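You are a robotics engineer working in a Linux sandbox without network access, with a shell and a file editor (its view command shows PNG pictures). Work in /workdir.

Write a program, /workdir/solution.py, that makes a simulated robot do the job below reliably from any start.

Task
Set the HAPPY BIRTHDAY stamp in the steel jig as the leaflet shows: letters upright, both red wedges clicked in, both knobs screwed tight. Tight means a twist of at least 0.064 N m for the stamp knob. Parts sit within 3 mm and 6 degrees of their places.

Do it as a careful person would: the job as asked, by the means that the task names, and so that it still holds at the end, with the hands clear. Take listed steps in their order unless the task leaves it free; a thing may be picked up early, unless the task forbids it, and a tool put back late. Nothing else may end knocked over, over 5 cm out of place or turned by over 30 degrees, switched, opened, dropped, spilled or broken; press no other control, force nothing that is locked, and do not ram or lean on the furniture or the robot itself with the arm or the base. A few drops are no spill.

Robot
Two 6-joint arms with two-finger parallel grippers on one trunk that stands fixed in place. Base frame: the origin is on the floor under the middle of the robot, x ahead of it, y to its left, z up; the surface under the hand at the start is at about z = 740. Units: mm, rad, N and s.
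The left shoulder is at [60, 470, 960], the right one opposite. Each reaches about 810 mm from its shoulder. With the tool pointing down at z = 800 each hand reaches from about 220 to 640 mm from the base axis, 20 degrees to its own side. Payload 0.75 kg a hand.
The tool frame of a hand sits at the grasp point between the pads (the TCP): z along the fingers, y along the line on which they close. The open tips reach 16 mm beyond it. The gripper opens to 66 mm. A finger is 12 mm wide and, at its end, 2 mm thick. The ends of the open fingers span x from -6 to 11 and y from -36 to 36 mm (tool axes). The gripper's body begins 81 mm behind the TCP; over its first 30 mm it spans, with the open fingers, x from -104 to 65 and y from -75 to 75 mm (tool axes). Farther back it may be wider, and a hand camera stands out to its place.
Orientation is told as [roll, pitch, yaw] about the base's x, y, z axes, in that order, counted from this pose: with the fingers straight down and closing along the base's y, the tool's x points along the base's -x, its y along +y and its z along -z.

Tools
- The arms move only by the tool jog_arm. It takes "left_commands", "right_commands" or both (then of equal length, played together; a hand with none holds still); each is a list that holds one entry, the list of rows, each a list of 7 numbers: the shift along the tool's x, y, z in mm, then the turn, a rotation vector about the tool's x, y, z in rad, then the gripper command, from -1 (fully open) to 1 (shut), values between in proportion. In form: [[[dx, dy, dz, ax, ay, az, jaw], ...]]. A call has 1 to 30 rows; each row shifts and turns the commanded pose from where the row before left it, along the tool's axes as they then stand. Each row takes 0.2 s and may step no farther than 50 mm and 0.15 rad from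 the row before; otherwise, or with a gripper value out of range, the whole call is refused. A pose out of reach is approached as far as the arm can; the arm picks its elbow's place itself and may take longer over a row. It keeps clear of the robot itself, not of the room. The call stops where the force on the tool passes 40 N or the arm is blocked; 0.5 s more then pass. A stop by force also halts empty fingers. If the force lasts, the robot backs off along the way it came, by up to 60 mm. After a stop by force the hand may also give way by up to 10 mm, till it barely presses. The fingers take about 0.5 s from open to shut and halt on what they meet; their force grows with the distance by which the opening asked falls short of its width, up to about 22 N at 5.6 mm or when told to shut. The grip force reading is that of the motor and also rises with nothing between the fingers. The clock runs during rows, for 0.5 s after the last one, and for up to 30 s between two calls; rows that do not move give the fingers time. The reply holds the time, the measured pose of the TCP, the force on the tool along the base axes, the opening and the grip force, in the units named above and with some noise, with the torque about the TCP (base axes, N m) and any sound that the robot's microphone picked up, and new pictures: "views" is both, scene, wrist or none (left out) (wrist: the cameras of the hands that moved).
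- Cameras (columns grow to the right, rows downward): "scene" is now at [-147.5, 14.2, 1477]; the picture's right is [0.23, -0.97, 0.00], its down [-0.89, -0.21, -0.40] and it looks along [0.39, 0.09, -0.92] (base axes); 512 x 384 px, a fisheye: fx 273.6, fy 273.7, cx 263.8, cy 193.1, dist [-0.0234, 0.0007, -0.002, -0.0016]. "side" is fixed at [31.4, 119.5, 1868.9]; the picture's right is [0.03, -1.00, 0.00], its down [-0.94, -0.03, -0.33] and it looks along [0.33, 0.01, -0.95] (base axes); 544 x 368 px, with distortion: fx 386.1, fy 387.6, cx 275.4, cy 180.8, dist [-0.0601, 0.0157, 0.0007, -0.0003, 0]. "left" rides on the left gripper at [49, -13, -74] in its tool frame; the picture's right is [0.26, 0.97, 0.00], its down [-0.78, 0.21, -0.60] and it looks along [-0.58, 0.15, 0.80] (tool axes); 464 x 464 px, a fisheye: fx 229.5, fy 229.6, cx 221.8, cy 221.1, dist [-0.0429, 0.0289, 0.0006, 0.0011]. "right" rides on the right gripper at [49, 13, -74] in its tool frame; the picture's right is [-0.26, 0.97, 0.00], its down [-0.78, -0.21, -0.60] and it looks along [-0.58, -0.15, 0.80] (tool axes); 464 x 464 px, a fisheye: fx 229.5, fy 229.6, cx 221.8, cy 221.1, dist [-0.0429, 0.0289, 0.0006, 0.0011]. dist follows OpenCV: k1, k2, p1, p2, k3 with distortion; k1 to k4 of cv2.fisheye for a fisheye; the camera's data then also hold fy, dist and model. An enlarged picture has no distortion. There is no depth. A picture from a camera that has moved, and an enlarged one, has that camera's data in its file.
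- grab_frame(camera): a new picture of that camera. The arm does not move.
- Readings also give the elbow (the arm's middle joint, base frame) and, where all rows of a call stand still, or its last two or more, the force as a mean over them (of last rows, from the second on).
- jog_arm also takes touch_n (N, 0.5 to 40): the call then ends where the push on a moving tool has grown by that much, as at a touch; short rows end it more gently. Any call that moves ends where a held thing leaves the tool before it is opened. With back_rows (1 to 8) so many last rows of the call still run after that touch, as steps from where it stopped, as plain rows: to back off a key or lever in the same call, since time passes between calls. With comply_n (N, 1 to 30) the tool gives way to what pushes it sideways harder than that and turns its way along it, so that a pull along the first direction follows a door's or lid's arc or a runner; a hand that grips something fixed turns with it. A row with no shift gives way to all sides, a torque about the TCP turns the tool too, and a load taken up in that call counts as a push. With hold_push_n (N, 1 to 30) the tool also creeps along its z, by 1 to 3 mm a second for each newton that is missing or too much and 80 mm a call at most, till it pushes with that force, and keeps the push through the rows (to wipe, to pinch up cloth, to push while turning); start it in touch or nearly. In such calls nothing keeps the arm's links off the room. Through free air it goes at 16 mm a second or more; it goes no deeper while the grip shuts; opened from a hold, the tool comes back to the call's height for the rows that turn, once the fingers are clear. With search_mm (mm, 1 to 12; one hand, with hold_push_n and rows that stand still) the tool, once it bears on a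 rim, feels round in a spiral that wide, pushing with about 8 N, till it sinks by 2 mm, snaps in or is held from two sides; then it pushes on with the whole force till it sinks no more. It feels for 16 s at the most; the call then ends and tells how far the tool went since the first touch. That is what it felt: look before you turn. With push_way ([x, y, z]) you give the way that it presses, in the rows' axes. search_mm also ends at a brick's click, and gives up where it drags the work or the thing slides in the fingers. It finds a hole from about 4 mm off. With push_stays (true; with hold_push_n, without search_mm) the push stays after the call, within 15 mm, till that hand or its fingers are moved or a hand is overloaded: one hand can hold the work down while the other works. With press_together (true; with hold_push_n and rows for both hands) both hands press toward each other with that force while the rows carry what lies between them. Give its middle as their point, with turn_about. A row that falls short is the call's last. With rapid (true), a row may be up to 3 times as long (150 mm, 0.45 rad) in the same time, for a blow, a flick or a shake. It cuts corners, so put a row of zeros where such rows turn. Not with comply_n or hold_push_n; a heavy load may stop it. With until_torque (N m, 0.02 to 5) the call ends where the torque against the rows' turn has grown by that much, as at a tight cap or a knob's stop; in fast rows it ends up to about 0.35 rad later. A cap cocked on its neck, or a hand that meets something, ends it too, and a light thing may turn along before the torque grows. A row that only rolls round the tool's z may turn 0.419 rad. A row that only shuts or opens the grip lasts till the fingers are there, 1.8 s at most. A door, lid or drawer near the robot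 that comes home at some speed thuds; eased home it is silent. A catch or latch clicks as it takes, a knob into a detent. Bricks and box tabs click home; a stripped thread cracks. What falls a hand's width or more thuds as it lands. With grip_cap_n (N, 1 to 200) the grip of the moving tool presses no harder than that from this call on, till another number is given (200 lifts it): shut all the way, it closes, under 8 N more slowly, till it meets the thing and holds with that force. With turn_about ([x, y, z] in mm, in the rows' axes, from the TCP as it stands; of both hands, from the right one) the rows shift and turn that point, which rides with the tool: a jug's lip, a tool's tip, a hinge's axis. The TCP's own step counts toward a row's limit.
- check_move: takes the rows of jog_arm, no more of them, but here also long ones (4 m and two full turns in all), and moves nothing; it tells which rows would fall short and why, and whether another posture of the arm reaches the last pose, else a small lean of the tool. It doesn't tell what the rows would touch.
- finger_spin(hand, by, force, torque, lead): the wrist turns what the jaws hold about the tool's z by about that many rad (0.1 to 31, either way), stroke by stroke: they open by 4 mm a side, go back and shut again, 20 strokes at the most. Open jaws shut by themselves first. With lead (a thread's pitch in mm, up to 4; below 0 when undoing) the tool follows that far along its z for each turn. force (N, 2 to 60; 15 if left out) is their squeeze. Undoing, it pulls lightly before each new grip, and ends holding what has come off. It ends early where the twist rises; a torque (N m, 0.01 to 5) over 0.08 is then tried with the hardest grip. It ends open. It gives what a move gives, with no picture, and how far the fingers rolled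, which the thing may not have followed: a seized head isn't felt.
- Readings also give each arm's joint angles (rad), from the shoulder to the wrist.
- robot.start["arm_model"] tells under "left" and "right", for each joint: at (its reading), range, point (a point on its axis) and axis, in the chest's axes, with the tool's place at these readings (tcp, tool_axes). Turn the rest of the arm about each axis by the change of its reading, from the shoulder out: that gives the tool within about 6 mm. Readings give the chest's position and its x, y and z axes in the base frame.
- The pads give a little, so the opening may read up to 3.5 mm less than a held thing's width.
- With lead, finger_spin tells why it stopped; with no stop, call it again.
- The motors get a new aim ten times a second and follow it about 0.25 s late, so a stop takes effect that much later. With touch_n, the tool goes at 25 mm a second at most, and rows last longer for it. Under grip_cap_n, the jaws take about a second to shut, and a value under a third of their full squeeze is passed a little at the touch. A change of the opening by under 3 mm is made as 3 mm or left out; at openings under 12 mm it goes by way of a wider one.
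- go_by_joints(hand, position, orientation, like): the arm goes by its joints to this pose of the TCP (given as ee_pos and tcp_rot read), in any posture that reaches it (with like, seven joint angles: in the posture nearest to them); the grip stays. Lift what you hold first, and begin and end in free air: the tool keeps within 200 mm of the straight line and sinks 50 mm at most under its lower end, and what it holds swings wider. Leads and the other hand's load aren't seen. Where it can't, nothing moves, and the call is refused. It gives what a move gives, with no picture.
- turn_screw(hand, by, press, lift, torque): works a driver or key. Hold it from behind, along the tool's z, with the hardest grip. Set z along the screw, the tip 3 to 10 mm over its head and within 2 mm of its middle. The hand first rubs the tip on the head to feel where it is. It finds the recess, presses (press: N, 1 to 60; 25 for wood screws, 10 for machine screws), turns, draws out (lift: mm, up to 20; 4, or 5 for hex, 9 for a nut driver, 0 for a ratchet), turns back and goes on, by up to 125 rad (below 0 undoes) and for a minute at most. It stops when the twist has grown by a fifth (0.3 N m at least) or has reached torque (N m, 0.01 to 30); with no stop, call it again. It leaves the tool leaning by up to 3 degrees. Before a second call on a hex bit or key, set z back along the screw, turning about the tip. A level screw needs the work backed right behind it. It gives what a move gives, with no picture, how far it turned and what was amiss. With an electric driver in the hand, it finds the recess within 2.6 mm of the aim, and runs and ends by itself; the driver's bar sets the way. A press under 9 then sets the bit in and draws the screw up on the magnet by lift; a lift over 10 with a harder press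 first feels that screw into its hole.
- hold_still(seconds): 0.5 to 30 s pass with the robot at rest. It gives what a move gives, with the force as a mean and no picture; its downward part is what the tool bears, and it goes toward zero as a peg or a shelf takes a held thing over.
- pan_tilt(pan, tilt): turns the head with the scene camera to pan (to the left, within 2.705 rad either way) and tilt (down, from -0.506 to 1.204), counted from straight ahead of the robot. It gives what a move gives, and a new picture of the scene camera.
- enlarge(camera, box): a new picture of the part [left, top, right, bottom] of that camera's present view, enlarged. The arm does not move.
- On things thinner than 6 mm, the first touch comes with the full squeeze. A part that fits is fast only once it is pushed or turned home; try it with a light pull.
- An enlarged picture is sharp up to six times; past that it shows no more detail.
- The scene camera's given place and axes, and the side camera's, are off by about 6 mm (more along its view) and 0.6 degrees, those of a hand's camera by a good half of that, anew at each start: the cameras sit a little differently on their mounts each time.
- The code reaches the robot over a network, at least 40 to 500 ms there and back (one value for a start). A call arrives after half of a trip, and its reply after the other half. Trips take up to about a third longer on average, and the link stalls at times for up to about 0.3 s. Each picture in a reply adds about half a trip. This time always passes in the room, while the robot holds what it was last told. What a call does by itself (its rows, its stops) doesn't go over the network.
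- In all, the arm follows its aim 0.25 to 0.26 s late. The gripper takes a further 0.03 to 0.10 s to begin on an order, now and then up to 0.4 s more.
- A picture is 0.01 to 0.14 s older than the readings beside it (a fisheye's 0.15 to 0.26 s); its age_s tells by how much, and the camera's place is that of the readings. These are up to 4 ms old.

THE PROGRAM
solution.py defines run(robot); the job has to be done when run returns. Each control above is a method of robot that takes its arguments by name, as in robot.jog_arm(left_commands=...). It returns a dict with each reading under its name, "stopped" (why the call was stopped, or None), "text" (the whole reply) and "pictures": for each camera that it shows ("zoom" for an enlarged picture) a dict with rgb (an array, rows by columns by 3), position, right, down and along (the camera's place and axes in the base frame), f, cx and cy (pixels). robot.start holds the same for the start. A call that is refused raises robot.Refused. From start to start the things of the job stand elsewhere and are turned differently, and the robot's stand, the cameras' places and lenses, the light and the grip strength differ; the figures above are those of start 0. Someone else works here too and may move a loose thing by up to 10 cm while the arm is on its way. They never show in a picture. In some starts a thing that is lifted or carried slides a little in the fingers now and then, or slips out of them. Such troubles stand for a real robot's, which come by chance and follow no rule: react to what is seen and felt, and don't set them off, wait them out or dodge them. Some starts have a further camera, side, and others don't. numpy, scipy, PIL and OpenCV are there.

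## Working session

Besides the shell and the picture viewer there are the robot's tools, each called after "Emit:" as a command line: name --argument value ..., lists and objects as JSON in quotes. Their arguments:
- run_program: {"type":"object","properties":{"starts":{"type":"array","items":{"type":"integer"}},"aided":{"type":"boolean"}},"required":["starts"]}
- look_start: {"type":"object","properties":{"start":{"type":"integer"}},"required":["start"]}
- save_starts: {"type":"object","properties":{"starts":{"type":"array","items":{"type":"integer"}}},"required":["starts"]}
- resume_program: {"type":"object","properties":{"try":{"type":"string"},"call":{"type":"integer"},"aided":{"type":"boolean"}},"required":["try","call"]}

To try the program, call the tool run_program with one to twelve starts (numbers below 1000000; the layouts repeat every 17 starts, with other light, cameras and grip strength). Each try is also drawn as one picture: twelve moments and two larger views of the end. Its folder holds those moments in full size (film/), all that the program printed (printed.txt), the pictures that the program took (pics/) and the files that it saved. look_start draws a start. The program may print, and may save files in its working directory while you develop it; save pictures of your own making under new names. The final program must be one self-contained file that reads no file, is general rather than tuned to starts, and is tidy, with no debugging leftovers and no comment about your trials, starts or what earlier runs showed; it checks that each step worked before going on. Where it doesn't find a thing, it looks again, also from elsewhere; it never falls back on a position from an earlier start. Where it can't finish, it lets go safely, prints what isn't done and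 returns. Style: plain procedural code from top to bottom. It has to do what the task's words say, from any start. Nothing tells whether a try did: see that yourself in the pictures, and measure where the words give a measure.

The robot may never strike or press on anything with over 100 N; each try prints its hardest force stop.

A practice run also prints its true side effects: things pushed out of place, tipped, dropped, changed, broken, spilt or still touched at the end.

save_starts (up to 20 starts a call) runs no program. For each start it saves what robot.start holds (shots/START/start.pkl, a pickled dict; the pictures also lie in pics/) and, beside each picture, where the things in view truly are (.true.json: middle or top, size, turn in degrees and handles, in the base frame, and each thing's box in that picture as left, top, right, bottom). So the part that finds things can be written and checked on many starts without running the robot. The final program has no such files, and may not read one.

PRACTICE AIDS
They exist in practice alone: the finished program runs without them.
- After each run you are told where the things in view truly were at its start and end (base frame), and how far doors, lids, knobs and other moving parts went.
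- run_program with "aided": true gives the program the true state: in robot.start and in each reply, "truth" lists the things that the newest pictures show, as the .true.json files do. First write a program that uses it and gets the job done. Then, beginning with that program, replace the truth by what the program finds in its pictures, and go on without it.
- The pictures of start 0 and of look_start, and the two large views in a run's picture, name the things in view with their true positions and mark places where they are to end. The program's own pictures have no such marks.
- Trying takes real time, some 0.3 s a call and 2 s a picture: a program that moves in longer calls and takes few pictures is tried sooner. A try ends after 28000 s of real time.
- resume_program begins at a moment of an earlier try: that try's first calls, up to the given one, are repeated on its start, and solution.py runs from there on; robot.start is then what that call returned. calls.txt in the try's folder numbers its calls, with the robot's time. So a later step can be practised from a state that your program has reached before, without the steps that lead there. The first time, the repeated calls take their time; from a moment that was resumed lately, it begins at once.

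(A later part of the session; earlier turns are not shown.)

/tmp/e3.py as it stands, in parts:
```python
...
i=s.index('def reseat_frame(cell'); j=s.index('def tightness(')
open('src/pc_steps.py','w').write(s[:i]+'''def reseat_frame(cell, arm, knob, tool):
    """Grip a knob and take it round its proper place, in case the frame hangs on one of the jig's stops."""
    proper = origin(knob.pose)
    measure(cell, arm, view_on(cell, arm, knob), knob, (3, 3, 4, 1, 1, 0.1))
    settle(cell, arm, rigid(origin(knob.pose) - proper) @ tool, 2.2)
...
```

View /tmp/end.png

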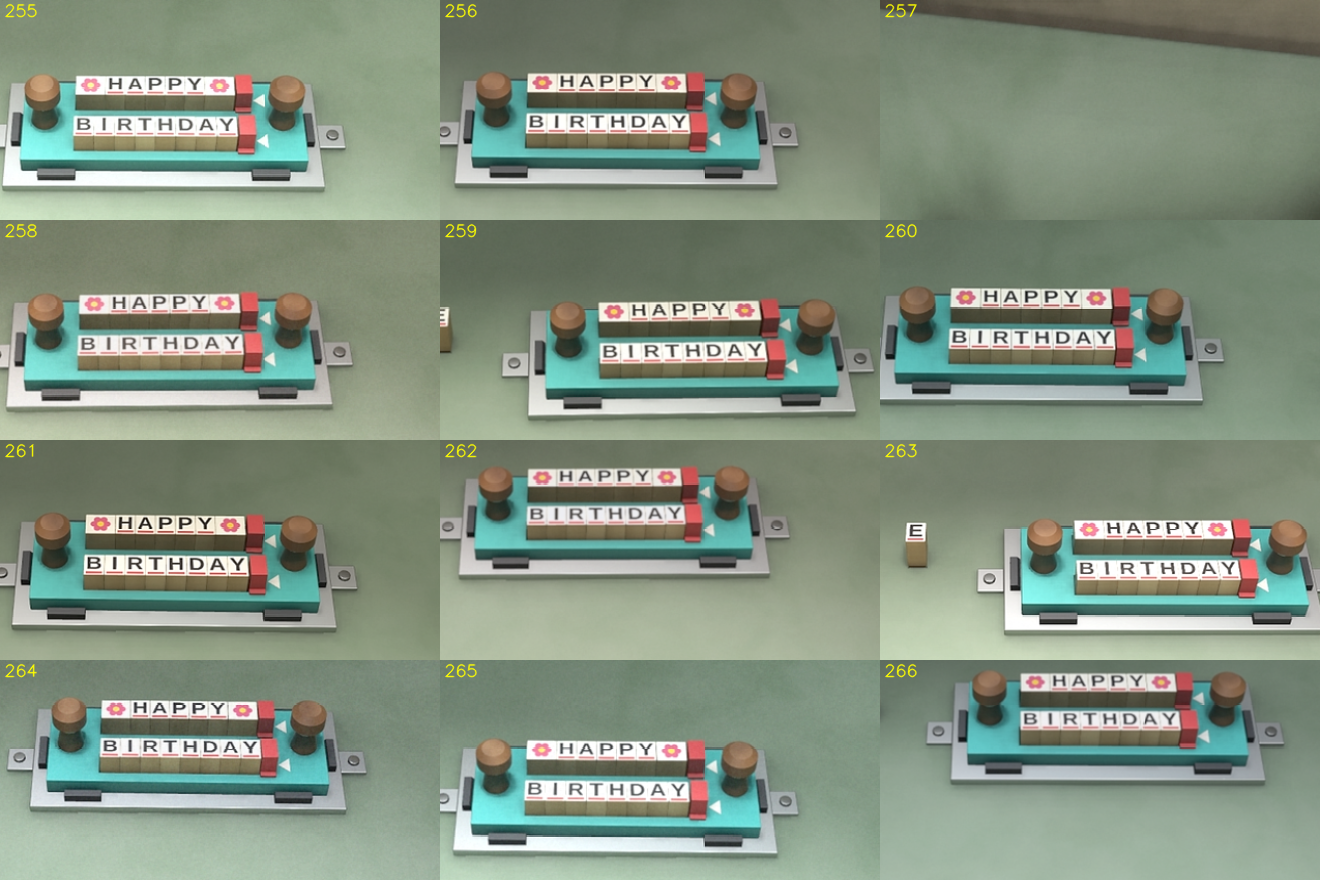

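```bash
cd /workdir && cat src/p8_calibration.py src/pz_main.py; cat dev/t_survey.py | head -60
```

```text
# ---------------------------------------------------------------- taking pictures

def enlarged(cell, camera, view, points):
    """An enlarged picture of the part of a camera's whole view that holds these points."""
    pixels, size = project(view, points), np.array(view.rgb.shape[1::-1])
    low, high = np.clip(pixels.min(0), 0, size - 40), np.clip(pixels.max(0), 40, size)
    box = [int(value) for value in (*low, *np.maximum(high, low + 40))]
    return view_of(cell.robot.enlarge(camera=camera, box=box)['pictures']['zoom'])


def head_view(cell):
    """A sharp view of the whole table, with the arms out of the way."""
    park(cell, *cell.arms)
    whole = view_of(cell.robot.grab_frame(camera='scene')['pictures']['scene'])
    tiles = [enlarged(cell, 'scene', whole, block((x - 155, x + 155), (y - 180, y + 180), (TABLE,)))
             for x in (350, 640) for y in (300, -40, -380)]
    view = stitch(whole, tiles)
    view.pose = cell.head_error @ view.pose
    view.tint = table_tint([view])
    return view


def hand_view(cell, arm, points):
    """An enlarged view of these points by a hand's camera, with the camera's true pose."""
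    arm.lens.pose = arm.tool @ arm.mount
    nominal = arm.read @ arm.nominal_mount
    view = enlarged(cell, arm.name, arm.lens, points)
    locate(arm, rigid(origin(view.pose) - origin(nominal)) @ arm.read)
    view.pose, view.tint = arm.lens.pose @ inv(nominal) @ view.pose, arm.tint
    return view


def around(centre, reach):
    return centre + reach * np.vstack([np.eye(3), -np.eye(3)])


# ---------------------------------------------------------------- calibration

def finger_outline(opening):
    """A model of the open fingers' outline as the hand's camera sees it."""
    (tip_xs, root_xs), (tip_ys, root_ys), (tip_z, root_z) = FINGER
    points, ways = [], []
    for s in (-1, 1):
        inner, outer, inner_root, outer_root = s * (opening / 2 + np.array([*tip_ys, *root_ys]))
        back = np.array([tip_xs[0], inner, tip_z])
        for a, b, count in ((back, (tip_xs[1], inner, tip_z), 12), (back, (root_xs[0], inner_root, root_z), 20),
                            (np.array([tip_xs[1], outer, tip_z]), (16.1, outer_root, root_z), 20)):
            points += list(np.linspace(a, b, count + 2)[1:-1])
            ways += [unit(b - a)] * count
    facing = np.tile(unit(X - Z), (len(points), 1))
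    return Record(faces=[], points=np.array(points), ways=np.array(ways), first=facing, second=facing,
                  sharp=np.ones(len(points), bool), middle=np.array([48.0, 0, -74]))


def finger_sightings(arm, shots):
    """The open fingers' tips in the tool's axes, and the directions in which the hand's camera sees them."""
    views = [Record(**{**vars(view), 'pose': arm.mount}) for view, _ in shots]
    tool, share = fit(views, finger_outline(arm.width), np.eye(4), (3, 1.5, 1.5, 0.3, 0.3, 0.3), arm.mount)
    points = block(FINGER[0][0], (-arm.width / 2, arm.width / 2), FINGER[2][:1])[:4 * (share > 0.7)]
    return points, unit(carry(inv(arm.mount) @ tool, points))


def calibration_tour(cell, arm, marks, count):
    """Joint angles as unlike as can be, well clear of everything, from which the hand sees several marks."""
    random = np.random.default_rng(1).uniform
    places = random((260, -40, 845), (620, 520, 930), (3000, 3)) * (1, arm.side, 1)
    spin, lean, roll = random((0, 0, 0), (360, 50, 360), (3000, 3)).T * DEG
    joints = joints_for(arm, rigid(places) @ about(Z, spin) @ about(Y, lean) @ about(Z, roll) @ DOWN)
    joints = joints[strain(joints) < 0.5]
    cameras = tool_at(arm, joints) @ arm.mount
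    sights = marks - origin(cameras)[:, None]
    ahead = (unit(sights) * cameras[:, None, :3, 2]).sum(2)
    shown = ((norm(sights, axis=2) < 330) & (ahead > 0.68) & (unit(sights)[..., 2] < -0.5)).sum(1)
    free = arm_clearance(arm, joints, WIDE_OPEN, obstacles(cell), 60) > 55
    joints = joints[free & (shown >= min(4, np.sort(shown * free)[-8 * count]))]
    scaled, chosen = joints / joints.std(0), [0]
    while len(chosen) < count:
        chosen.append(norm(scaled[:, None] - scaled[chosen], axis=2).min(1).argmax())
    tour = [arm.joints]
    while chosen:
        tour.append(joints[chosen.pop(np.abs(joints[chosen] - tour[-1]).max(1).argmin())])
    return tour[1:]


def sightings(view, stamps, reach):
    """Which of the stamps' tops a view shows, and in which directions of the camera's own axes."""
    numbers, ways = [], []
    for number, stamp in enumerate(stamps):
        top = carry(stamp.pose, STAMP_HEIGHT * Z)
        sight = top - origin(view.pose)
        if in_picture(view, project(view, top), 15) and norm(sight) < 1.6 * view.focal[0] and unit(sight)[2] < -0.4:
            scores = likeness(view, stamp.pose, [stamp.sign], reach)[0]
            if scores[1:-1, 1:-1].max() >= max(scores.max(), 0.72):
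                numbers.append(number)
                ways.append(unit(carry(inv(view.pose) @ stamp.pose, peak_of(scores) + STAMP_HEIGHT * Z)))
    return np.array(numbers, int), np.reshape(ways, (-1, 3))


HEAD_SPREAD = np.array([7, 7, 9, 0.012, 0.012, 0.012])
ARM_SPREAD = np.array([0.015] * 3 + [0.05] * 3 + [3, 3, 6] + [0.008] * 3 + [3, 1.5, 0.7])


def adjust(cell, head, shots, fingers, stamps, reach):
    """Find the head camera's pose, the arms' errors and the stamps' places that best agree with the pictures.

    An arm's errors are its joint offsets, its camera's pose on the mount and the shift of its shoulder.
    Returns the smaller of the two arms' counts of sightings that agree with the result.
    """
    nominal = inv(cell.head_error) @ head.pose
    tops = np.array([carry(stamp.pose, STAMP_HEIGHT * Z) for stamp in stamps])
    from_head, from_hands = sightings(head, stamps, 4), []
    for arm, taken in zip(cell.arms, shots):
        rows = []
        for shot, (view, joints) in enumerate(taken):
            view.pose = tool_at(arm, joints + arm.offsets) @ arm.mount
            rows += [(shot, number, *way) for number, way in zip(*sightings(view, stamps, reach))]
        rows = np.reshape(rows, (-1, 5))
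        from_hands.append((np.array([joints for _, joints in taken]), *rows[:, :2].T.astype(int), rows[:, 2:]))

    def unpack(x):
        arms = [Record(offsets=values[:6], mount=arm.nominal_mount @ rigid(values[6:9], values[9:12]),
                       shoulder=arm.nominal_shoulder + values[12:])
                for arm, values in zip(cell.arms, x[6:36].reshape(2, -1) * ARM_SPREAD)]
        shifts = np.c_[30 * x[36:].reshape(-1, 2), np.zeros(len(stamps))]
        return nominal @ rigid(*(x[:6] * HEAD_SPREAD).reshape(2, 3)), arms, shifts

    def errors(x):
        camera, arms, shifts = unpack(x)
        parts = [(unit(carry(inv(camera), (tops + shifts)[from_head[0]])) - from_head[1]) / 0.0004]
        for arm, (joints, shot, number, ways) in zip(arms, from_hands):
            back = inv(tool_at(arm, joints + arm.offsets) @ arm.mount)[shot]
            parts.append((unit(carry(back, (tops + shifts)[number, None])[:, 0]) - ways) / 0.0015)
        for arm, (points, ways) in zip(arms, fingers):
            parts.append((unit(carry(inv(arm.mount), points)) - ways) / 0.001)
        return parts

    x = np.zeros(36 + 2 * len(stamps))
    for scale in (30, 8, 3, 1.5):
        for _ in range(2):
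            weights = [1 / np.hypot(1, norm(part, axis=1, keepdims=True) / scale) for part in errors(x)]
            x = least_squares(lambda y: np.r_[np.vstack([w * e for w, e in zip(weights, errors(y))]).ravel(), y],
                              x, max_nfev=3).x
    head.pose, arms, shifts = unpack(x)
    cell.head_error = head.pose @ inv(nominal)
    for arm, found in zip(cell.arms, arms):
        vars(arm).update(vars(found))
        locate(arm, arm.read)
    for stamp, shift in zip(stamps, shifts):
        stamp.pose = rigid(shift) @ stamp.pose
    return min((norm(part, axis=1) < 3).sum() for part in errors(x)[1:3])


def calibrate(cell):
    """Let both hands look at the stamps from many sides, and work out where cameras and tools truly are."""
    note(cell, cell.robot.pan_tilt(pan=0.0, tilt=0.87))
    head = head_view(cell)
    cell.bounds = table_bounds(head)
    cell.things = survey(head, cell.bounds, [])
    stamps = [thing for thing in cell.things if thing.sign and upright(thing)]
    if len(stamps) < 8:
        raise Trouble('too few stamps can be read to calibrate by')
    marks = np.array([carry(stamp.pose, STAMP_HEIGHT * Z) for stamp in stamps])
    shots = []
    for arm in cell.arms:
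        shots.append([])
        for joints in calibration_tour(cell, arm, marks, 12):
            travel(cell, arm, tool_at(arm, joints))
            view = view_of(cell.robot.grab_frame(camera=arm.name)['pictures'][arm.name])
            shots[-1].append((view, read_joints(arm, view.pose @ inv(arm.nominal_mount))))
        arm.tint = table_tint([view for view, _ in shots[-1]])
    adjust(cell, head, shots, [], stamps, 50)
    for reach in (12, 4):
        fingers = [finger_sightings(arm, taken) for arm, taken in zip(cell.arms, shots)]
        agreeing = adjust(cell, head, shots, fingers, stamps, reach)
    if agreeing < 25:
        raise Trouble('the calibration does not agree with the pictures')
    park(cell, *cell.arms)
    cell.bounds, cell.things = table_bounds(head), []


# ---------------------------------------------------------------- the job

def restore_spares(cell):
    """Put back a spare stamp that the hands have moved, or that a falling part has toppled or spun round."""
    take_stock(cell)
    for stamp in loose(cell):
        home = cell.homes.get(stamp.sign)
        if home is not None and not sits_at(stamp.pose, home, 25, 22):
            if stamp.sign in cell.shifted or not upright(stamp) or sits_at(stamp.pose, home, 25, 180):
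                put_down(cell, *bring(cell, [stamp], home))


def check_rows(cell):
    """Read the finished rows once more with the head camera."""
    view = head_view(cell)
    for stamp in itertools.chain(*cell.rows.values()):
        if likeness(view, stamp.pose, [stamp.sign], 4).max() < 0.6:
            raise Trouble(f'the stamp {stamp.sign} is not seen in its place')


def withdraw(cell):
    free_hands(cell)
    park(cell, *cell.arms)


def attempt(cell, name, step, *arguments):
    """Try a step till it has worked, starting over with free hands and a new look after whatever has gone wrong."""
    for cell.failures in range(8):
        try:
            if cell.failures:
                free_hands(cell)
            step(cell, *arguments)
            return True
        except Exception as trouble:
            print(f'Trouble in {name}: {trouble}.')
            cell.unsure = True
    return False


def run(robot):
    cell = Record(robot=robot, arms=[arm_of(robot.start, name) for name in SIDES], head_error=np.eye(4),
                  bounds=((200, -640), (900, 700)), things=[], unsure=True, homes={}, shifted=set(),
                  jig=None, frame=None, seat=None, rows={y: [] for y in ROWS}, wedges={}, knobs={}, clicks=0,
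                  random=np.random.default_rng(0), failures=0, tried=[])
    steps = [('calibrating', calibrate), ('getting the parts within reach', fetch_hemmed_in),
             ('putting the frame into the jig', set_frame)]
    steps += [(f'setting {sign} in {row}', set_stamp, y, k) for y, row in ROWS.items() for k, sign in enumerate(row)]
    steps += [(f'clicking the wedge in after {row}', set_wedge, y) for y, row in ROWS.items()]
    steps += [(f'screwing the {name} knob tight', set_knob, -side * STUD_X) for name, side in SIDES.items()]
    steps += [('leaving the spare stamps as they were', restore_spares), ('checking the rows', check_rows)]
    while steps and attempt(cell, *steps[0]):
        steps.pop(0)
    last = ('taking the hands away', withdraw)
    if not attempt(cell, *last):
        steps.append(last)
    if steps:
        print('Not done: ' + '; '.join(step[0] for step in steps) + '.')
    else:
        twists = ' and '.join(f'{tightness(knob):.2f}' for knob in cell.knobs.values())
        print(f'The stamp is set: both wedges have clicked in, and the knobs have taken {twists} N m.')
exec(open('dev/lib.py').read())
V=pickle.load(open('dev/views_cal.pkl','rb')); ims=[]; OUT={}
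for s,(T,v) in V.items():
    if len(sys.argv)>1 and str(s) not in sys.argv[1:]: continue
    t0=time.time(); b,things=survey(v,[]); dt=time.time()-t0
    OUT[s]=(b,[(t.kind.name,t.sign,t.pose) for t in things])
    errs=[];bad=[]
    for t in T:
        if 'frame' in t['name']: c=[x for x in things if x.kind is FRAME]; sg=None
        else: c=[x for x in things if x.kind.name=='stamp']; sg='*' if 'flower' in t['name'] else t['name'].split()[1].upper()
        x=min(c,key=lambda x:norm(origin(x.pose)[:2]-t['centre'][:2])); e=norm(origin(x.pose)[:2]-t['centre'][:2])
        per=180 if sg=='*' else 360; a=(heading(x.pose)/DEG-t['yaw']+per/2)%per-per/2
        errs.append((e,abs(a)))
        if x.sign!=sg or e>2 or abs(a)>5 or not upright(x): bad.append(f"{sg}>{x.sign} {e:.1f} {a:.0f} {x.lead:.2f}")
    print(s,'%.1fs'%dt,*[' '.join(['%.2f/%.2f'%(t.score,t.share) for t in things if t.kind.name==k])+' |' for k in('frame','jig','wedge','knob')],[t.kind.name for t in things].count('stamp'),min(t.score for t in things if t.kind.name=='stamp').__round__(2),np.median(errs,0),bad,[origin(t.pose)[:2].round() for t in things if t.kind.name in ('jig','leaflet')])
    ims.append(overlay(v,[(t.kind.shape,t.pose,(0,255,255)) for t in things],gamma=.8)[250:820,380:1500])
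if len(sys.argv)==1: pickle.dump(OUT,open('dev/layouts.pkl','wb'))
cv2.imwrite('pics/a.png',mont(ims[:4],2))
```

```bash
cd /workdir && python3 - <<'E'
import cv2,numpy as np,glob
r='runs/047_start257/pics/'
fs=[r+f'{k:03d}_zoom.png' for k in range(8,14)]
ims=[cv2.imread(f) for f in fs]
print([i.shape for i in ims])
ims=[cv2.resize(i,(500,int(500*i.shape[0]/i.shape[1]))) for i in ims]
cv2.imwrite('/tmp/a.png',np.vstack([np.hstack(ims[:3]),np.hstack(ims[3:])]))
E
ls runs/047_start257/pics/*.png | sed 's/.*\///' | tr '\n' ' ' | cut -c1-2500
```

```text
[(512, 512, 3), (512, 512, 3), (512, 512, 3), (512, 512, 3), (512, 512, 3), (512, 512, 3)]
000_left.png 000_right.png 000_scene.png 000_side.png 001_scene.png 007_scene.png 008_zoom.png 009_zoom.png 010_zoom.png 011_zoom.png 012_zoom.png 013_zoom.png 018_left.png 022_left.png 026_left.png 029_left.png 031_left.png 034_left.png 036_left.png 039_left.png 042_left.png 048_left.png 051_left.png 055_left.png 060_right.png 063_right.png 065_right.png 069_right.png 073_right.png 077_right.png 082_right.png 084_right.png 087_right.png 090_right.png 094_right.png 096_right.png 100_scene.png 101_zoom.png 102_zoom.png 103_zoom.png 104_zoom.png 105_zoom.png 106_zoom.png 110_zoom.png 114_zoom.png 116_zoom.png 118_zoom.png 122_zoom.png 124_zoom.png 127_zoom.png 132_zoom.png 135_zoom.png 141_zoom.png 143_zoom.png 145_scene.png 146_zoom.png 147_zoom.png 148_zoom.png 149_zoom.png 150_zoom.png 151_zoom.png 155_zoom.png 158_zoom.png 160_zoom.png 163_zoom.png 166_zoom.png 168_zoom.png 172_zoom.png 176_zoom.png 179_zoom.png 184_zoom.png 187_zoom.png 189_scene.png 190_zoom.png 191_zoom.png 192_zoom.png 193_zoom.png 194_zoom.png 195_zoom.png 198_zoom.png 202_zoom.png 204_zoom.png 206_zoom.png 209_zoom.png 211_zoom.png 215_zoom.png 219_zoom.png 222_zoom.png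 227_zoom.png 229_zoom.png 232_scene.png 233_zoom.png 234_zoom.png 235_zoom.png 236_zoom.png 237_zoom.png 238_zoom.png 241_zoom.png 245_zoom.png 247_zoom.png 249_zoom.png 252_zoom.png 254_zoom.png 257_zoom.png 262_zoom.png 264_zoom.png 270_zoom.png 272_zoom.png 274_scene.png 275_zoom.png 276_zoom.png 277_zoom.png 278_zoom.png 279_zoom.png 280_zoom.png 283_zoom.png 286_zoom.png 288_zoom.png 291_zoom.png 294_zoom.png 296_zoom.png 299_zoom.png 304_zoom.png 306_zoom.png 311_zoom.png 313_zoom.png 315_scene.png 316_zoom.png 317_zoom.png 318_zoom.png 319_zoom.png 320_zoom.png 321_zoom.png 324_zoom.png 327_zoom.png 329_zoom.png 331_zoom.png 335_zoom.png 337_zoom.png 340_zoom.png 344_zoom.png 346_zoom.png 352_zoom.png 354_zoom.png 356_scene.png 357_zoom.png 358_zoom.png 359_zoom.png 360_zoom.png 361_zoom.png 362_zoom.png 365_zoom.png 368_zoom.png 370_zoom.png 372_zoom.png 375_zoom.png 378_zoom.png 381_zoom.png 385_zoom.png 387_zoom.png 393_zoom.png 395_zoom.png 397_scene.png 398_zoom.png 399_zoom.png 400_zoom.png 401_zoom.png 402_zoom.png 403_zoom.png 406_zoom.png 409_zoom.png 411_zoom.png 413_zoom.png 416_zoom.png 418_zoom.png 422_zoom.png 426_zoom.png 428_zoom.png 433_zoom.png 435_zoom.png 
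```

View /tmp/a.png

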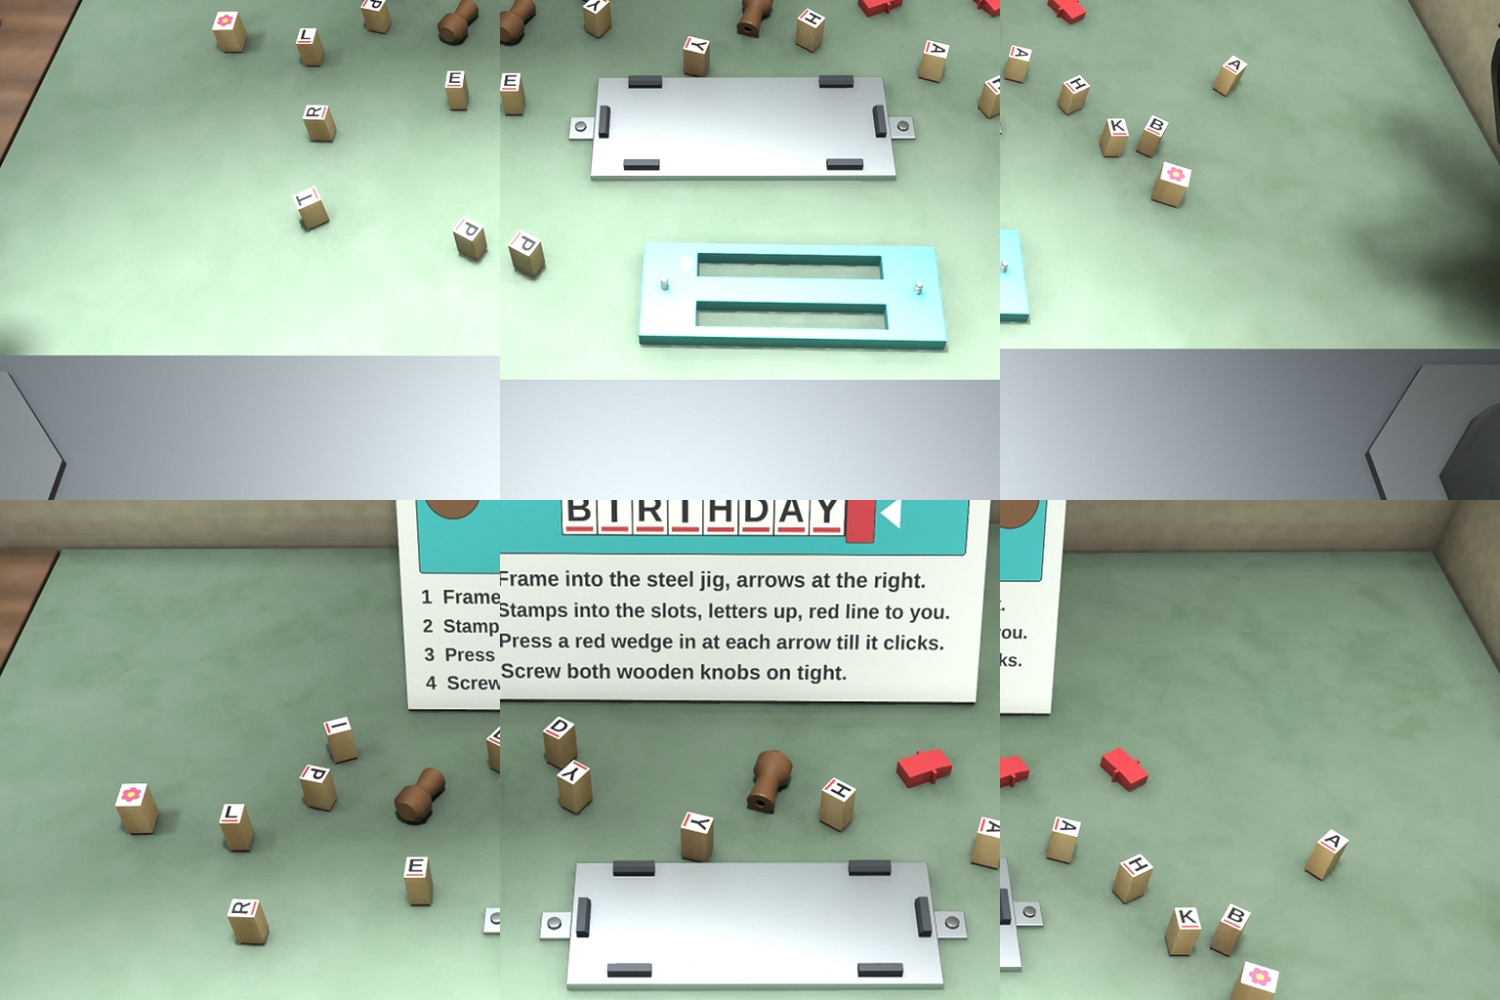

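```bash
cd /workdir && cat src/pc_steps.py; cat dev/lib.py | head -60
```

```text
# ---------------------------------------------------------------- the leaflet's steps

SLOT_SLACK = 7.5
THREAD_TOP, PITCH, STROKE_STEP, FIRM_TWIST = 23.0, 1.0, 0.1, 0.085
AROUND_KNOB, KNOB_SPREAD = 44.0, (1, 1, 2, 1.5, 1.5, 0.1)


def fetch_hemmed_in(cell):
    """Move out those parts that the hands could no longer get at once the jig is filled."""
    for name, sign in PARTS:
        for thing in find(cell, name, sign):
            boxes = obstacles(cell, *[other for other in loose(cell) if other.sign not in cell.homes])
            boxes += boxes_of([thing_of(FINISHED, raised(cell.jig.pose, JIG_HEIGHT))])
            if thing.kind is not FRAME and pick_costs(cell, thing, boxes)[0].min() > 6:
                put_down(cell, *bring(cell, [thing]))


def set_frame(cell):
    """Lower the frame between the jig's stops, feeling for the way in if it lands on one of them."""
    arm, goal = bring(cell, find(cell, 'frame'), raised(cell.jig.pose, JIG_HEIGHT))
    frame = arm.load
    travel(cell, arm, raised(goal @ inv(arm.hold), 45))
    check_load(cell, arm)
    check_room(cell, arm, goal)
    tool = goal @ inv(arm.hold)
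    for radius in 3 * (0, 2, 4):
        if radius == 0:
            glide(cell, arm, raised(tool, 25), raised(tool, 16), touching=True)
            settle(cell, arm, raised(tool, 12), 1.0)
            glide(cell, arm, raised(tool, 3), stride=2.5)
        feel_round(cell, arm, raised(tool, max(-miss(arm, tool)[2] - 7, -1)), radius)
        check_load(cell, arm)
        if sits_at(frame.pose, goal, (6, 6, 2), 1.5):
            break
    let_go(cell, arm)
    if not measure(cell, arm, view_on(cell, arm, frame), frame, (2, 2, 2, 1, 1, 1)):
        raise doubt(frame, 'is not seen on the jig')
    if not sits_at(frame.pose, goal, (5, 5, 3), 1.6):
        frame.examined = True
        raise Trouble('the frame does not sit in the jig')
    frame.set = True
    cell.frame, cell.seat = frame, rigid((*origin(frame.pose)[:2], goal[2, 3]), heading(frame.pose) * Z)


def see_frame(cell, arm, view):
    cell.frame.pose = cell.seat
    seen = measure(cell, arm, view, cell.frame, (1.5, 1.5, 1.5, 0.3, 0.3, 0.4))
    if not (seen and sits_at(cell.frame.pose, cell.seat, (6, 6, 4))):
        raise Trouble('the frame is not seen in the jig')


def see_both(cell, arm):
    """Measure the load and the frame in one picture."""
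    view = hand_view(cell, arm, around(carry(arm.load.pose, 8 * Z), 48))
    check_load(cell, arm, view)
    see_frame(cell, arm, view)


def see_in_frame(cell, arm, thing, place, slack, spread=(2, 1, 2, 1, 2, 2)):
    """Make sure that a part sits at a place in the frame's axes. Returns its measured pose in these."""
    view = hand_view(cell, arm, around(carry(cell.seat @ place, thing.kind.shape.middle), 48))
    see_frame(cell, arm, view)
    thing.pose = cell.frame.pose @ place
    seen = measure(cell, arm, view, thing, spread, cell.frame.pose) and not misread(view, thing)
    found, thing.pose = inv(cell.frame.pose) @ thing.pose, cell.seat @ place
    if seen and sits_at(found, place, slack):
        return found
    if thing.set and cell.failures < 2:
        raise Trouble(f'the {thing.kind.name} is not seen in its place')
    raise doubt(thing, 'does not sit in its place')


def slot_costs(kind, height, least, best, most):
    """Further costs for the grasps that put a part into a slot.

    The right hand does it, closing across the slot and leaning in from the arrows' end.
    """
    lean = np.arctan2(-kind.grasps[:, 0, 2], -kind.grasps[:, 2, 2]) / DEG
    fine = ((np.abs(kind.grasps[:, 1, 1]) > 0.9) & (np.abs(carry(kind.grasps, FINGERTIP)[:, 2] - height) < 1)
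            & (lean > least) & (lean < most) & ((kind.grasps[:, 0, 0] > 0) | (kind is WEDGE)))
    return [np.full(len(lean), np.inf), np.where(fine, ((lean - best) / 25) ** 2, np.inf)]


def enter_slot(cell, arm, place, tilt):
    """Put the load into a slot at a place in the frame's axes. Returns the tool's pose for that place.

    The load goes in tilted, its low edge first. That edge slides to the slot's wall, and then the load is righted.
    """
    def tool_for(height, shift=0.0, angle=0.0):
        edge = rigid(origin(place) - 10 * Y)
        tilted = edge @ rigid((0, shift, height), angle * X) @ inv(edge)
        return cell.frame.pose @ tilted @ place @ inv(arm.hold)

    travel(cell, arm, tool_for(48))
    for _ in range(3):
        for height in (10, 5):
            see_both(cell, arm)
            check_room(cell, arm, cell.frame.pose @ place)
            settle(cell, arm, tool_for(FRAME_HEIGHT + height, 1.8, tilt), 1.8, origin(arm.hold))
        glide(cell, arm, tool_for(FRAME_HEIGHT - 4.5, 1.8, tilt), tool_for(FRAME_HEIGHT - 5.5, -2.5, tilt),
              tool_for(FRAME_HEIGHT - 9, -1), stride=2.5)
        if miss(arm, tool_for(FRAME_HEIGHT - 4), origin(arm.hold))[2] > 0:
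            glide(cell, arm, tool_for(0), stride=4, touching=True)
            if miss(arm, tool_for(5.5), origin(arm.hold))[2] > 0:
                return tool_for(0)
        glide(cell, arm, tool_for(FRAME_HEIGHT + 14), touching=True)
    raise Trouble(f'the {arm.load.kind.name} does not go into its slot')


def hover_over(cell, thing):
    """Take an open hand, pointing down as nearly as it can, over a part in the frame. Returns its arm and pose."""
    tools = rigid(carry(thing.pose, 68 * Z)) @ slants() @ rigid(-FINGERTIP)
    return go_to_best(cell, tools, 6 * np.arccos(-tools[:, 2, 2]))


def set_stamp(cell, y, number):
    """Put a row's next stamp in at the slot's free end, and slide the row along to make room for what follows."""
    row, lengths = cell.rows[y], [24 if sign == FLOWER else 16 for sign in ROWS[y]] + [0]
    slide = lengths[number + 1] + SLOT_SLACK
    ends = SLOT_END - SLOT_SLACK - slide - np.cumsum(lengths[number::-1])[::-1]
    places = [rigid((end + length / 2, y, 0)) for end, length in zip(ends, lengths)]
    if number < len(row) and row[number].set:
        arm, _ = hover_over(cell, row[number])
    else:
        stamps = find(cell, 'stamp', ROWS[y][number])
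        costs = slot_costs(stamps[0].kind, 23, 14, 24, 46)
        arm, goal = bring(cell, stamps, cell.seat @ rigid(slide * X) @ places[-1], costs)
        stamp, tool = arm.load, enter_slot(cell, arm, inv(cell.seat) @ goal, 6 * DEG)
        way = -cell.frame.pose[:3, 0]
        tool = rigid(slide * way) @ tool
        glide(cell, arm, rigid(way) @ tool, stride=4, touching=True)
        short = way @ miss(arm, tool, origin(arm.hold))
        if short > 1:
            glide(cell, arm, rigid(min(short + 1.5, 7) * way) @ tool, stride=4, touching=True)
        let_go(cell, arm, 3.5)
        stamp.set, row[number:] = True, [stamp]
        for other, place in zip(row, places):
            other.pose = cell.seat @ place
    see_in_frame(cell, arm, row[number], places[-1], (6, 3, 4.5))


def set_wedge(cell, y):
    """Put a wedge in at a row's end, and press it down with the shut fingers till it clicks."""
    if not (y in cell.wedges and cell.wedges[y][0].set):
        wedges = find(cell, 'wedge')
        costs = slot_costs(WEDGE, 28, 20, 45, 60)
        arm, goal = bring(cell, wedges, cell.seat @ rigid((SLOT_END - SLOT_SLACK, y, 0)), costs)
        wedge, place, cell.clicks = arm.load, inv(cell.seat) @ goal, 0
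        enter_slot(cell, arm, place, 12 * DEG)
        wedge.set, wedge.pose, cell.wedges[y] = True, goal, (wedge, raised(place, 1))
        let_go(cell, arm, 3.5)
    wedge, place = cell.wedges[y]
    if cell.clicks:
        return
    arm, tool = hover_over(cell, wedge)
    found = see_in_frame(cell, arm, wedge, place, (3.5, 2.5, 6))
    tool = rigid(carry(cell.frame.pose @ found, 39.5 * Z) - carry(tool, FINGERTIP)) @ tool
    set_jaws(cell, arm, 0.0)
    glide(cell, arm, raised(tool, 25), raised(tool, 10))
    settle(cell, arm, raised(tool, 4), 1.5)
    reply = glide(cell, arm, raised(tool, -1))
    for force in range(5, 31, 4):
        if cell.clicks or norm(reply[arm.name + '_ft_force']) > 31:
            break
        reply = follow(cell, arm, np.tile(joints_for(arm, arm.goal), (3, 1)), push=force)
    ease(cell, arm)
    glide(cell, arm, raised(tool, 30), touching=True)
    set_jaws(cell, arm, WIDE_OPEN)
    if not cell.clicks:
        raise Trouble('the wedge has not clicked')


def mount_knob(cell, x):
    """Stand a knob on a stud."""
    knobs = find(cell, 'knob')
    by_head = np.where(KNOB.widths < 30, 0, np.inf)
    arm, goal = bring(cell, knobs, cell.seat @ rigid((x, 0, THREAD_TOP)), [by_head, by_head])
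    knob, place = arm.load, inv(cell.seat) @ raised(goal, -THREAD_TOP)

    def tool_for(height):
        return cell.frame.pose @ raised(place, height) @ inv(arm.hold)

    def is_on():
        return miss(arm, tool_for(STUD_TOP - 2.5), origin(arm.hold))[2] > 0

    travel(cell, arm, tool_for(55))
    for _ in range(4):
        for height in (8, 3):
            see_both(cell, arm)
            check_room(cell, arm, goal)
            settle(cell, arm, tool_for(STUD_TOP + height), 1.2, origin(arm.hold))
        glide(cell, arm, tool_for(THREAD_TOP - 2), stride=2.5)
        for radius in (1.2, 2.2):
            if not is_on():
                feel_round(cell, arm, tool_for(THREAD_TOP - 2), radius)
        if is_on():
            let_go(cell, arm)
            see_in_frame(cell, arm, knob, raised(place, THREAD_TOP), 3.0, KNOB_SPREAD)
            knob.set, knob.twists, cell.knobs[x] = True, [], knob
            return
        glide(cell, arm, tool_for(STUD_TOP + 12), touching=True)
    raise Trouble('the knob does not go onto its stud')


def stroke_at(cell, knob, stud):
    """The arm that can best turn a knob, and its tool's poses along a clockwise stroke in the stud's axes."""
    choices, boxes = [], obstacles(cell, knob)
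    for arm, lean in itertools.product(cell.arms, range(-40, 41, 5)):
        grasps = about(Z, -STROKE_STEP * np.arange(130)) @ rigid(33 * Z, lean * DEG * Y) @ DOWN @ rigid(-FINGERTIP)
        low, high = (joints_for(arm, raised(stud, height) @ grasps) for height in (FRAME_HEIGHT, THREAD_TOP + 28))
        fine = (strain(low) < 0.65) & (strain(high) < 0.95)
        fine[fine] = arm_clearance(arm, low[fine], AROUND_KNOB, boxes, 6) > 5
        spans, count = ndimage.label(fine[:-1] & fine[1:] & (np.abs(np.diff(low, axis=0)).max(1) < 0.3))
        for steps in (np.flatnonzero(spans == span + 1) for span in range(count)):
            spare = max(len(steps) - 30, 0) // 2
            steps = steps[spare:spare + 30]
            if len(steps) > 7:
                choices.append((abs(lean) / 12 + 20 / (len(steps) - 3) + strain(low[steps]).max(), arm, grasps[steps]))
    if not choices:
        raise Trouble('no hand can turn the knob')
    return min(choices, key=lambda choice: choice[0])[1:]


def turn_once(cell, arm, path):
    """Grip a knob, turn it along a path till its twist rises, let go and turn back.

    Returns the turn and the twist that the wrist bore at its end.
    """
    def twist_in(reply):
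        return arm.tool[:3, 2] @ reply[arm.name + '_moment']

    def reached():
        return norm(path - arm.joints, axis=1).argmin()

    settle(cell, arm, tool_at(arm, path[0]), 2.2)
    set_jaws(cell, arm, 0.0)
    if not 23 < arm.width < 31:
        raise Trouble('the fingers have not got the knob')
    reply = follow(cell, arm, path[:-4], push=4, until_torque=0.1)
    if reply['stopped']:
        reply = follow(cell, arm, np.vstack([arm.joints, path[reached() + 1:][:3]]), push=4)
    twist = -twist_in(reply)
    if twist > 0.12:
        twist = min(twist, -twist_in(follow(cell, arm, np.vstack([arm.joints, path[reached() + 1:][:1]]), push=4)))
    steps = reached()
    set_jaws(cell, arm, AROUND_KNOB)
    follow(cell, arm, np.vstack([joints_for(arm, arm.goal), path[steps::-1]]))
    return steps * STROKE_STEP, twist


def reseat_frame(cell, arm, knob, tool):
    """Grip a knob and take it round its proper place, in case the frame hangs on one of the jig's stops."""
    proper = origin(knob.pose)
    measure(cell, arm, view_on(cell, arm, knob), knob, (3, 3, 4, 1, 1, 0.1))
    settle(cell, arm, rigid(origin(knob.pose) - proper) @ tool, 2.2)
    set_jaws(cell, arm, 0.0)
    feel_round(cell, arm, raised(tool, -2), 3.0)
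    set_jaws(cell, arm, AROUND_KNOB)


def tightness(knob):
    """The twist that a knob took in three of its last five strokes, beyond the friction that its first ones show."""
    return np.median(knob.twists[-5:]) - np.median(knob.twists[:12]) if knob.twists else 0.0


def set_knob(cell, x):
    """Put a knob on a stud, and turn it stroke by stroke till it is down and tight."""
    resumed = x in cell.knobs and cell.knobs[x].set
    if not resumed:
        mount_knob(cell, x)
    knob, stud = cell.knobs[x], cell.seat @ rigid(x * X)
    arm, stroke = stroke_at(cell, knob, stud)
    arm.opening = WIDE_OPEN
    travel(cell, arm, raised(stud, THREAD_TOP + 28) @ stroke[0])
    arm.opening = AROUND_KNOB
    height, total = (inv(stud) @ knob.pose)[2, 3], 0.0
    if resumed:
        reseat_frame(cell, arm, knob, raised(stud, height) @ stroke[0])
    while total < 9 * 2 * np.pi and len(knob.twists) < 150:
        height = see_in_frame(cell, arm, knob, rigid((x, 0, height)), 4.0, KNOB_SPREAD)[2, 3]
        if height < FRAME_HEIGHT + 2.4 and tightness(knob) > FIRM_TWIST:
            return let_go(cell, arm)
        sunk = np.arange(len(stroke)) * STROKE_STEP * PITCH / (2 * np.pi)
        path = joints_for(arm, raised(cell.frame.pose @ rigid((x, 0, height)) @ stroke, -sunk))
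        turn, twist = turn_once(cell, arm, path)
        total += turn
        knob.twists.append(twist)
    raise Trouble('the knob does not get tight')
import sys, glob, pickle, time
sys.path.insert(0, '/workdir/dev')
for _f in sorted(glob.glob('/workdir/src/p*.py')): exec(compile(open(_f).read(), _f, 'exec'))
from mont import mont
np.set_printoptions(suppress=True, linewidth=200, precision=2)
def overlay(view, items, screens=(), gamma=0.7, scale=1.0):
    im = cv2.resize((255*(view.rgb[..., ::-1]/255.)**gamma).astype(np.uint8), None, fx=scale, fy=scale, interpolation=cv2.INTER_CUBIC)
    for shape, pose, col in items:
        for u in project(view, carry(pose, shape.points[edges_in_view(view, shape, pose, list(screens))])):
            cv2.circle(im, tuple(np.round(((u + .5)*scale - .5)*16).astype(int)), 13, col, -1, cv2.LINE_AA, 4)
    return im
def survey_log(s):
    return pickle.load(open(glob.glob(f'/workdir/runs/00[89]_start{s}/log.pkl')[0], 'rb'))
import io, zlib
def say(*a): print(*a)
_KINDS = dict(L=LETTER_STAMP, F=FLOWER_STAMP, FRAME=FRAME, WEDGE=WEDGE, KNOB=KNOB, JIG=JIG, LEAFLET=LEAFLET, Record=Record)
class _U(pickle.Unpickler):
    def persistent_load(s, k): return _KINDS[k]
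    def find_class(s, m, n): return Record if n == 'SimpleNamespace' else super().find_class(m, n)
def load(f):
    b = open(f, 'rb').read()
    return _U(io.BytesIO(zlib.decompress(b) if f.endswith('.bin') else b)).load()
def cell_at(f): return Record(**load(f)[2])
```

```bash
cd /workdir && cat src/pa_skills.py
```

```text
# ---------------------------------------------------------------- measuring with a hand's camera

def finger_solids(side):
    (tip_xs, root_xs), (tip_ys, root_ys), (tip_z, root_z) = FINGER
    root = block(root_xs, side * np.array(root_ys), (root_z,))
    return [np.vstack([root, end]) for end in (block(tip_xs, side * np.array(tip_ys), (tip_z,)),
                                               block((-22, 33), (9 * side, 26 * side), (-62,)))]


FINGER_FACES = {side: [faces_of(solid) for solid in finger_solids(side)] for side in (-1, 1)}
ON_TABLE = (3, 3, 1, 0.4, 0.4, 5)
IN_HAND = (2, 0.4, 2, 0.7, 5, 0.7)


def apart(thing, other):
    return norm(middle_of(thing) - middle_of(other))


def end_for_end(thing):
    middle = thing.kind.shape.middle
    return thing.pose @ rigid(middle, np.pi * X) @ rigid(-middle)


def screens_near(cell, thing):
    return [(faces, other.pose, 0.3) for other in cell.things for faces in other.kind.shape.faces
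            if other is not thing and not other.doubtful
            and apart(thing, other) < thing.kind.radius + other.kind.radius + 40]


def measure(cell, arm, view, thing, spread, axes=None):
    """Fit a thing's pose in a hand's view. Keeps it and returns the share of edges found if that is enough, else 0.

    A knob's turn about its own axis does not show, and is left as it was.
    """
    screens = [(faces, arm.tool @ rigid(side * arm.width / 2 * Y), 0.7)
               for side, solids in FINGER_FACES.items() for faces in solids]
    pose, share = fit([view], thing.kind.shape, thing.pose, spread, axes, screens + screens_near(cell, thing))
    if share < 0.4:
        return 0.0
    if thing.kind is KNOB:
        pose = pose @ about(Z, -turn_of(inv(thing.pose) @ pose)[2])
    thing.pose = pose
    if thing is arm.load:
        arm.hold = inv(arm.tool) @ pose
    return share


def view_on(cell, arm, thing):
    return hand_view(cell, arm, around(middle_of(thing), min(thing.kind.radius + 18, 90)))


def misread(view, thing):
    """Whether a view shows a stamp to have another sign, or to be turned another way, than it was taken to."""
    seen = thing_of(thing.kind, thing.pose)
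    if thing.sign is None or not identify(view, seen, 2, 90) or seen.lead < 0.07:
        return False
    return seen.sign != thing.sign or (seen.sign != FLOWER and seen.pose[:3, 0] @ thing.pose[:3, 0] < 0.5)


def doubt(thing, reason):
    """Mark a part as one to be looked for anew, and give the trouble that this is."""
    thing.set, thing.doubtful, thing.examined = False, True, False
    return Trouble(f'the {thing.kind.name} {reason}')


def confirm(cell, arm, thing):
    """Measure a part before it is gripped, and make sure that it lies as the plan took it to."""
    view = view_on(cell, arm, thing)
    spread = np.multiply(ON_TABLE, (1, 1, 1, 1, 1, 0.3) if thing.kind is FRAME else 1)
    share = measure(cell, arm, view, thing, spread)
    if thing.kind is WEDGE and not thing.examined:
        pose, thing.pose = thing.pose, end_for_end(thing)
        reversed_share, red = measure(cell, arm, view, thing, spread), colours_in(view)['red']
        first, second = (silhouette(view, WEDGE.shape.solids, trial) > 0 for trial in (pose, thing.pose))
        if reversed_share > max(share + 2 * ((second != red).sum() - (first != red).sum()) / first.sum(), 0.6):
            thing.examined = True
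            raise Trouble('the wedge lies the other way round')
        thing.pose = pose
    if share < (0.4 if thing.examined else 0.55) or misread(view, thing):
        raise doubt(thing, 'is not as it was seen')


def see_load(cell, arm, view):
    """Measure how the hand holds its load."""
    spread = np.multiply(IN_HAND, (1, 1, 1, 1, 0.4, 1) if arm.load.kind is FRAME else 1)
    share = 0.0
    for width in (1, 3):
        before = arm.hold
        found = measure(cell, arm, view, arm.load, width * spread, arm.tool)
        arm.hold, share = (arm.hold, found) if found > share + 0.1 else (before, share)
        arm.load.pose = arm.tool @ arm.hold
        if share > 0.8:
            break
    return share


def check_load(cell, arm, view=None):
    if arm.width < 8:
        raise Trouble(f'the {arm.load.kind.name} has slipped out of the fingers')
    if not see_load(cell, arm, view or view_on(cell, arm, arm.load)):
        raise Trouble(f'the {arm.load.kind.name} is not seen between the fingers')


def slants():
    """Many turns of a hand that points more or less down."""
    spin, lean, roll = np.random.default_rng(2).uniform(0, (360, 60, 360), (2500, 3)).T * DEG
    return about(Z, spin) @ about(Y, lean) @ about(Z, roll) @ DOWN


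def go_to_best(cell, tools, costs):
    """Take an open hand to the cheapest of these poses that has room to spare. Returns its arm and the pose."""
    choices = []
    for arm in cell.arms:
        joints = joints_for(arm, tools)
        totals = costs + strain(joints) + 0.3 * arm.parked
        best = [k for k in np.argsort(totals)[:300] if np.isfinite(totals[k])]
        gaps = arm_clearance(arm, joints[best], WIDE_OPEN, obstacles(cell), 13)
        choices += [(totals[k], arm, tools[k]) for k, gap in zip(best, gaps) if gap > 12]
    if not choices:
        raise Trouble('no hand can get to a place')
    _, arm, tool = min(choices, key=lambda choice: choice[0])
    arm.opening = WIDE_OPEN
    travel(cell, arm, tool)
    return arm, tool


def look_at(cell, point, way, distance, reach):
    """A view of what is within reach of a point, by a hand that is a distance off and sees it from about this way."""
    tools = rigid(point) @ slants() @ rigid(-distance * Z)
    sights = unit(carry(tools, (49, 0, -74)) - point)
    arm, _ = go_to_best(cell, tools, 4 * norm(sights - unit(way), axis=1))
    return hand_view(cell, arm, around(point, reach))


# ---------------------------------------------------------------- picking up and putting down

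def take(cell, move):
    """Look at a part from above it, grip it and lift it."""
    arm, thing = move.arm, move.thing
    cell.tried.append(thing.pose @ move.approach)
    arm.opening = WIDE_OPEN
    travel(cell, arm, hover(thing.pose @ move.approach))
    confirm(cell, arm, thing)
    tool = thing.pose @ move.approach
    lift = max(TABLE + 3 - carry(tool, block(FINGER[0][0], (-15, 15), FINGER[2][:1]))[:, 2].min(), 0)
    tool = raised(tool, lift)
    thing.examined = False
    set_jaws(cell, arm, min(move.width + 2 * move.gap, WIDE_OPEN))
    glide(cell, arm, hover(tool), raised(tool, 18))
    settle(cell, arm, raised(tool, 9), 2.0)
    settle(cell, arm, tool, 1.3)
    set_jaws(cell, arm, 0.0)
    if not -4.5 < arm.width - move.width < move.gap:
        raise doubt(thing, 'is not between the fingers')
    arm.load, arm.hold = thing, rigid(-lift * tool[2, :3]) @ inv(move.grasp)
    glide(cell, arm, hover(tool))
    check_load(cell, arm)
    cell.tried.pop()


def rise(cell, arm):
    """Lift a hand that is low down straight up, as far as the arm can."""
    if carry(arm.goal, FINGERTIP)[2] < TABLE + 70:
        way = line(arm.goal, hover(arm.goal), 8)
        glide(cell, arm, *way[np.isfinite(joints_for(arm, way)).all(1)][-1:], touching=True)


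def let_go(cell, arm, gap=JAW_GAP, pressing=True):
    """Open the jaws and lift the hand clear."""
    if pressing:
        ease(cell, arm)
    arm.load = None
    set_jaws(cell, arm, min(arm.width + 2 + 2 * gap, WIDE_OPEN) if arm.opening == 0 else arm.opening)
    rise(cell, arm)
    set_jaws(cell, arm, WIDE_OPEN)


def check_room(cell, arm, pose):
    """Make sure that the hand, as it now holds its load, can put it in a pose."""
    joints = joints_for(arm, (pose @ inv(arm.hold))[None])
    if np.isinf(strain(joints)) or arm_clearance(arm, joints, arm.width + 6, obstacles(cell, arm.load), 1) < -1.5:
        raise Trouble(f'the {arm.load.kind.name} has shifted too far in the fingers')


def set_down(cell, arm, target):
    thing, tool = arm.load, target @ inv(arm.hold)
    glide(cell, arm, hover(tool), raised(tool, 8))
    settle(cell, arm, raised(tool, 3), 2.0)
    glide(cell, arm, raised(tool, -2))
    let_go(cell, arm, pressing=False)
    thing.pose = target


def put_down(cell, arm, target):
    travel(cell, arm, hover(target @ inv(arm.hold)))
    check_load(cell, arm)
    check_room(cell, arm, target)
    set_down(cell, arm, target)


def put_aside(cell, arm):
    """Put the load down at any free place, however it is held."""
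    thing = arm.load
    see_load(cell, arm, view_on(cell, arm, thing))
    as_held = Record(grasps=inv(arm.hold)[None], widths=np.array([arm.width + 1]))
    for rests in (None, [resting(thing.kind.shape, thing.pose)]):
        stages, fees = stages_for(cell, thing, rests)
        poses = stages[:, None] @ thing.kind.twins
        costs = grasp_costs(arm, as_held, poses, obstacles(cell, thing), JAW_GAP)[..., 0] + fees[:, None]
        if np.isfinite(costs).any():
            target = poses.reshape(-1, 4, 4)[costs.argmin()]
            travel(cell, arm, hover(target @ inv(arm.hold)))
            return set_down(cell, arm, target)
    raise Trouble(f'there is no place to put the {thing.kind.name} down')


def free_hands(cell):
    """After a trouble, leave both hands empty, open and clear of things."""
    for arm in cell.arms:
        if arm.load:
            ease(cell, arm)
            rise(cell, arm)
            if arm.width > 8:
                put_aside(cell, arm)
            else:
                cell.things.remove(arm.load)
        if arm.opening < WIDE_OPEN:
            let_go(cell, arm)


def make_room(cell, thing):
    """Move the loose neighbour away that most hinders the gripping of a part."""
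    def free_without(*others):
        return np.isfinite(pick_costs(cell, thing, obstacles(cell, thing, *others))[0]).any()

    def rank(other):
        return apart(thing, other) + 150 * (other.sign in cell.homes) + 200 * (not free_without(other))

    near = [other for other in loose(cell) if other is not thing and not other.doubtful and apart(thing, other) < 150]
    if free_without(*near) and not free_without():
        for other in sorted(near, key=rank):
            move = plan_move(cell, other)
            if move:
                cell.shifted.add(other.sign)
                take(cell, move)
                return put_down(cell, move.arm, move.target)
    raise doubt(thing, 'cannot be brought to its place')


def bring(cell, parts, goal=None, extra=0.0):
    """Get the handiest of some parts into the hand that can put it in a goal, or else in any free place.

    It goes by way of the table if need be. Returns that arm and the pose to put the part in.
    """
    for _ in range(7):
        moves = [move for move in (plan_move(cell, thing, goal, extra) for thing in parts) if move]
        if not moves:
            make_room(cell, parts[0])
            continue
        move = min(moves, key=lambda move: move.cost)
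        take(cell, move)
        if move.last:
            return move.arm, move.target
        put_down(cell, move.arm, move.target)
        parts = [move.thing]
    raise Trouble(f'there is no way to bring the {parts[0].kind.name}')
```

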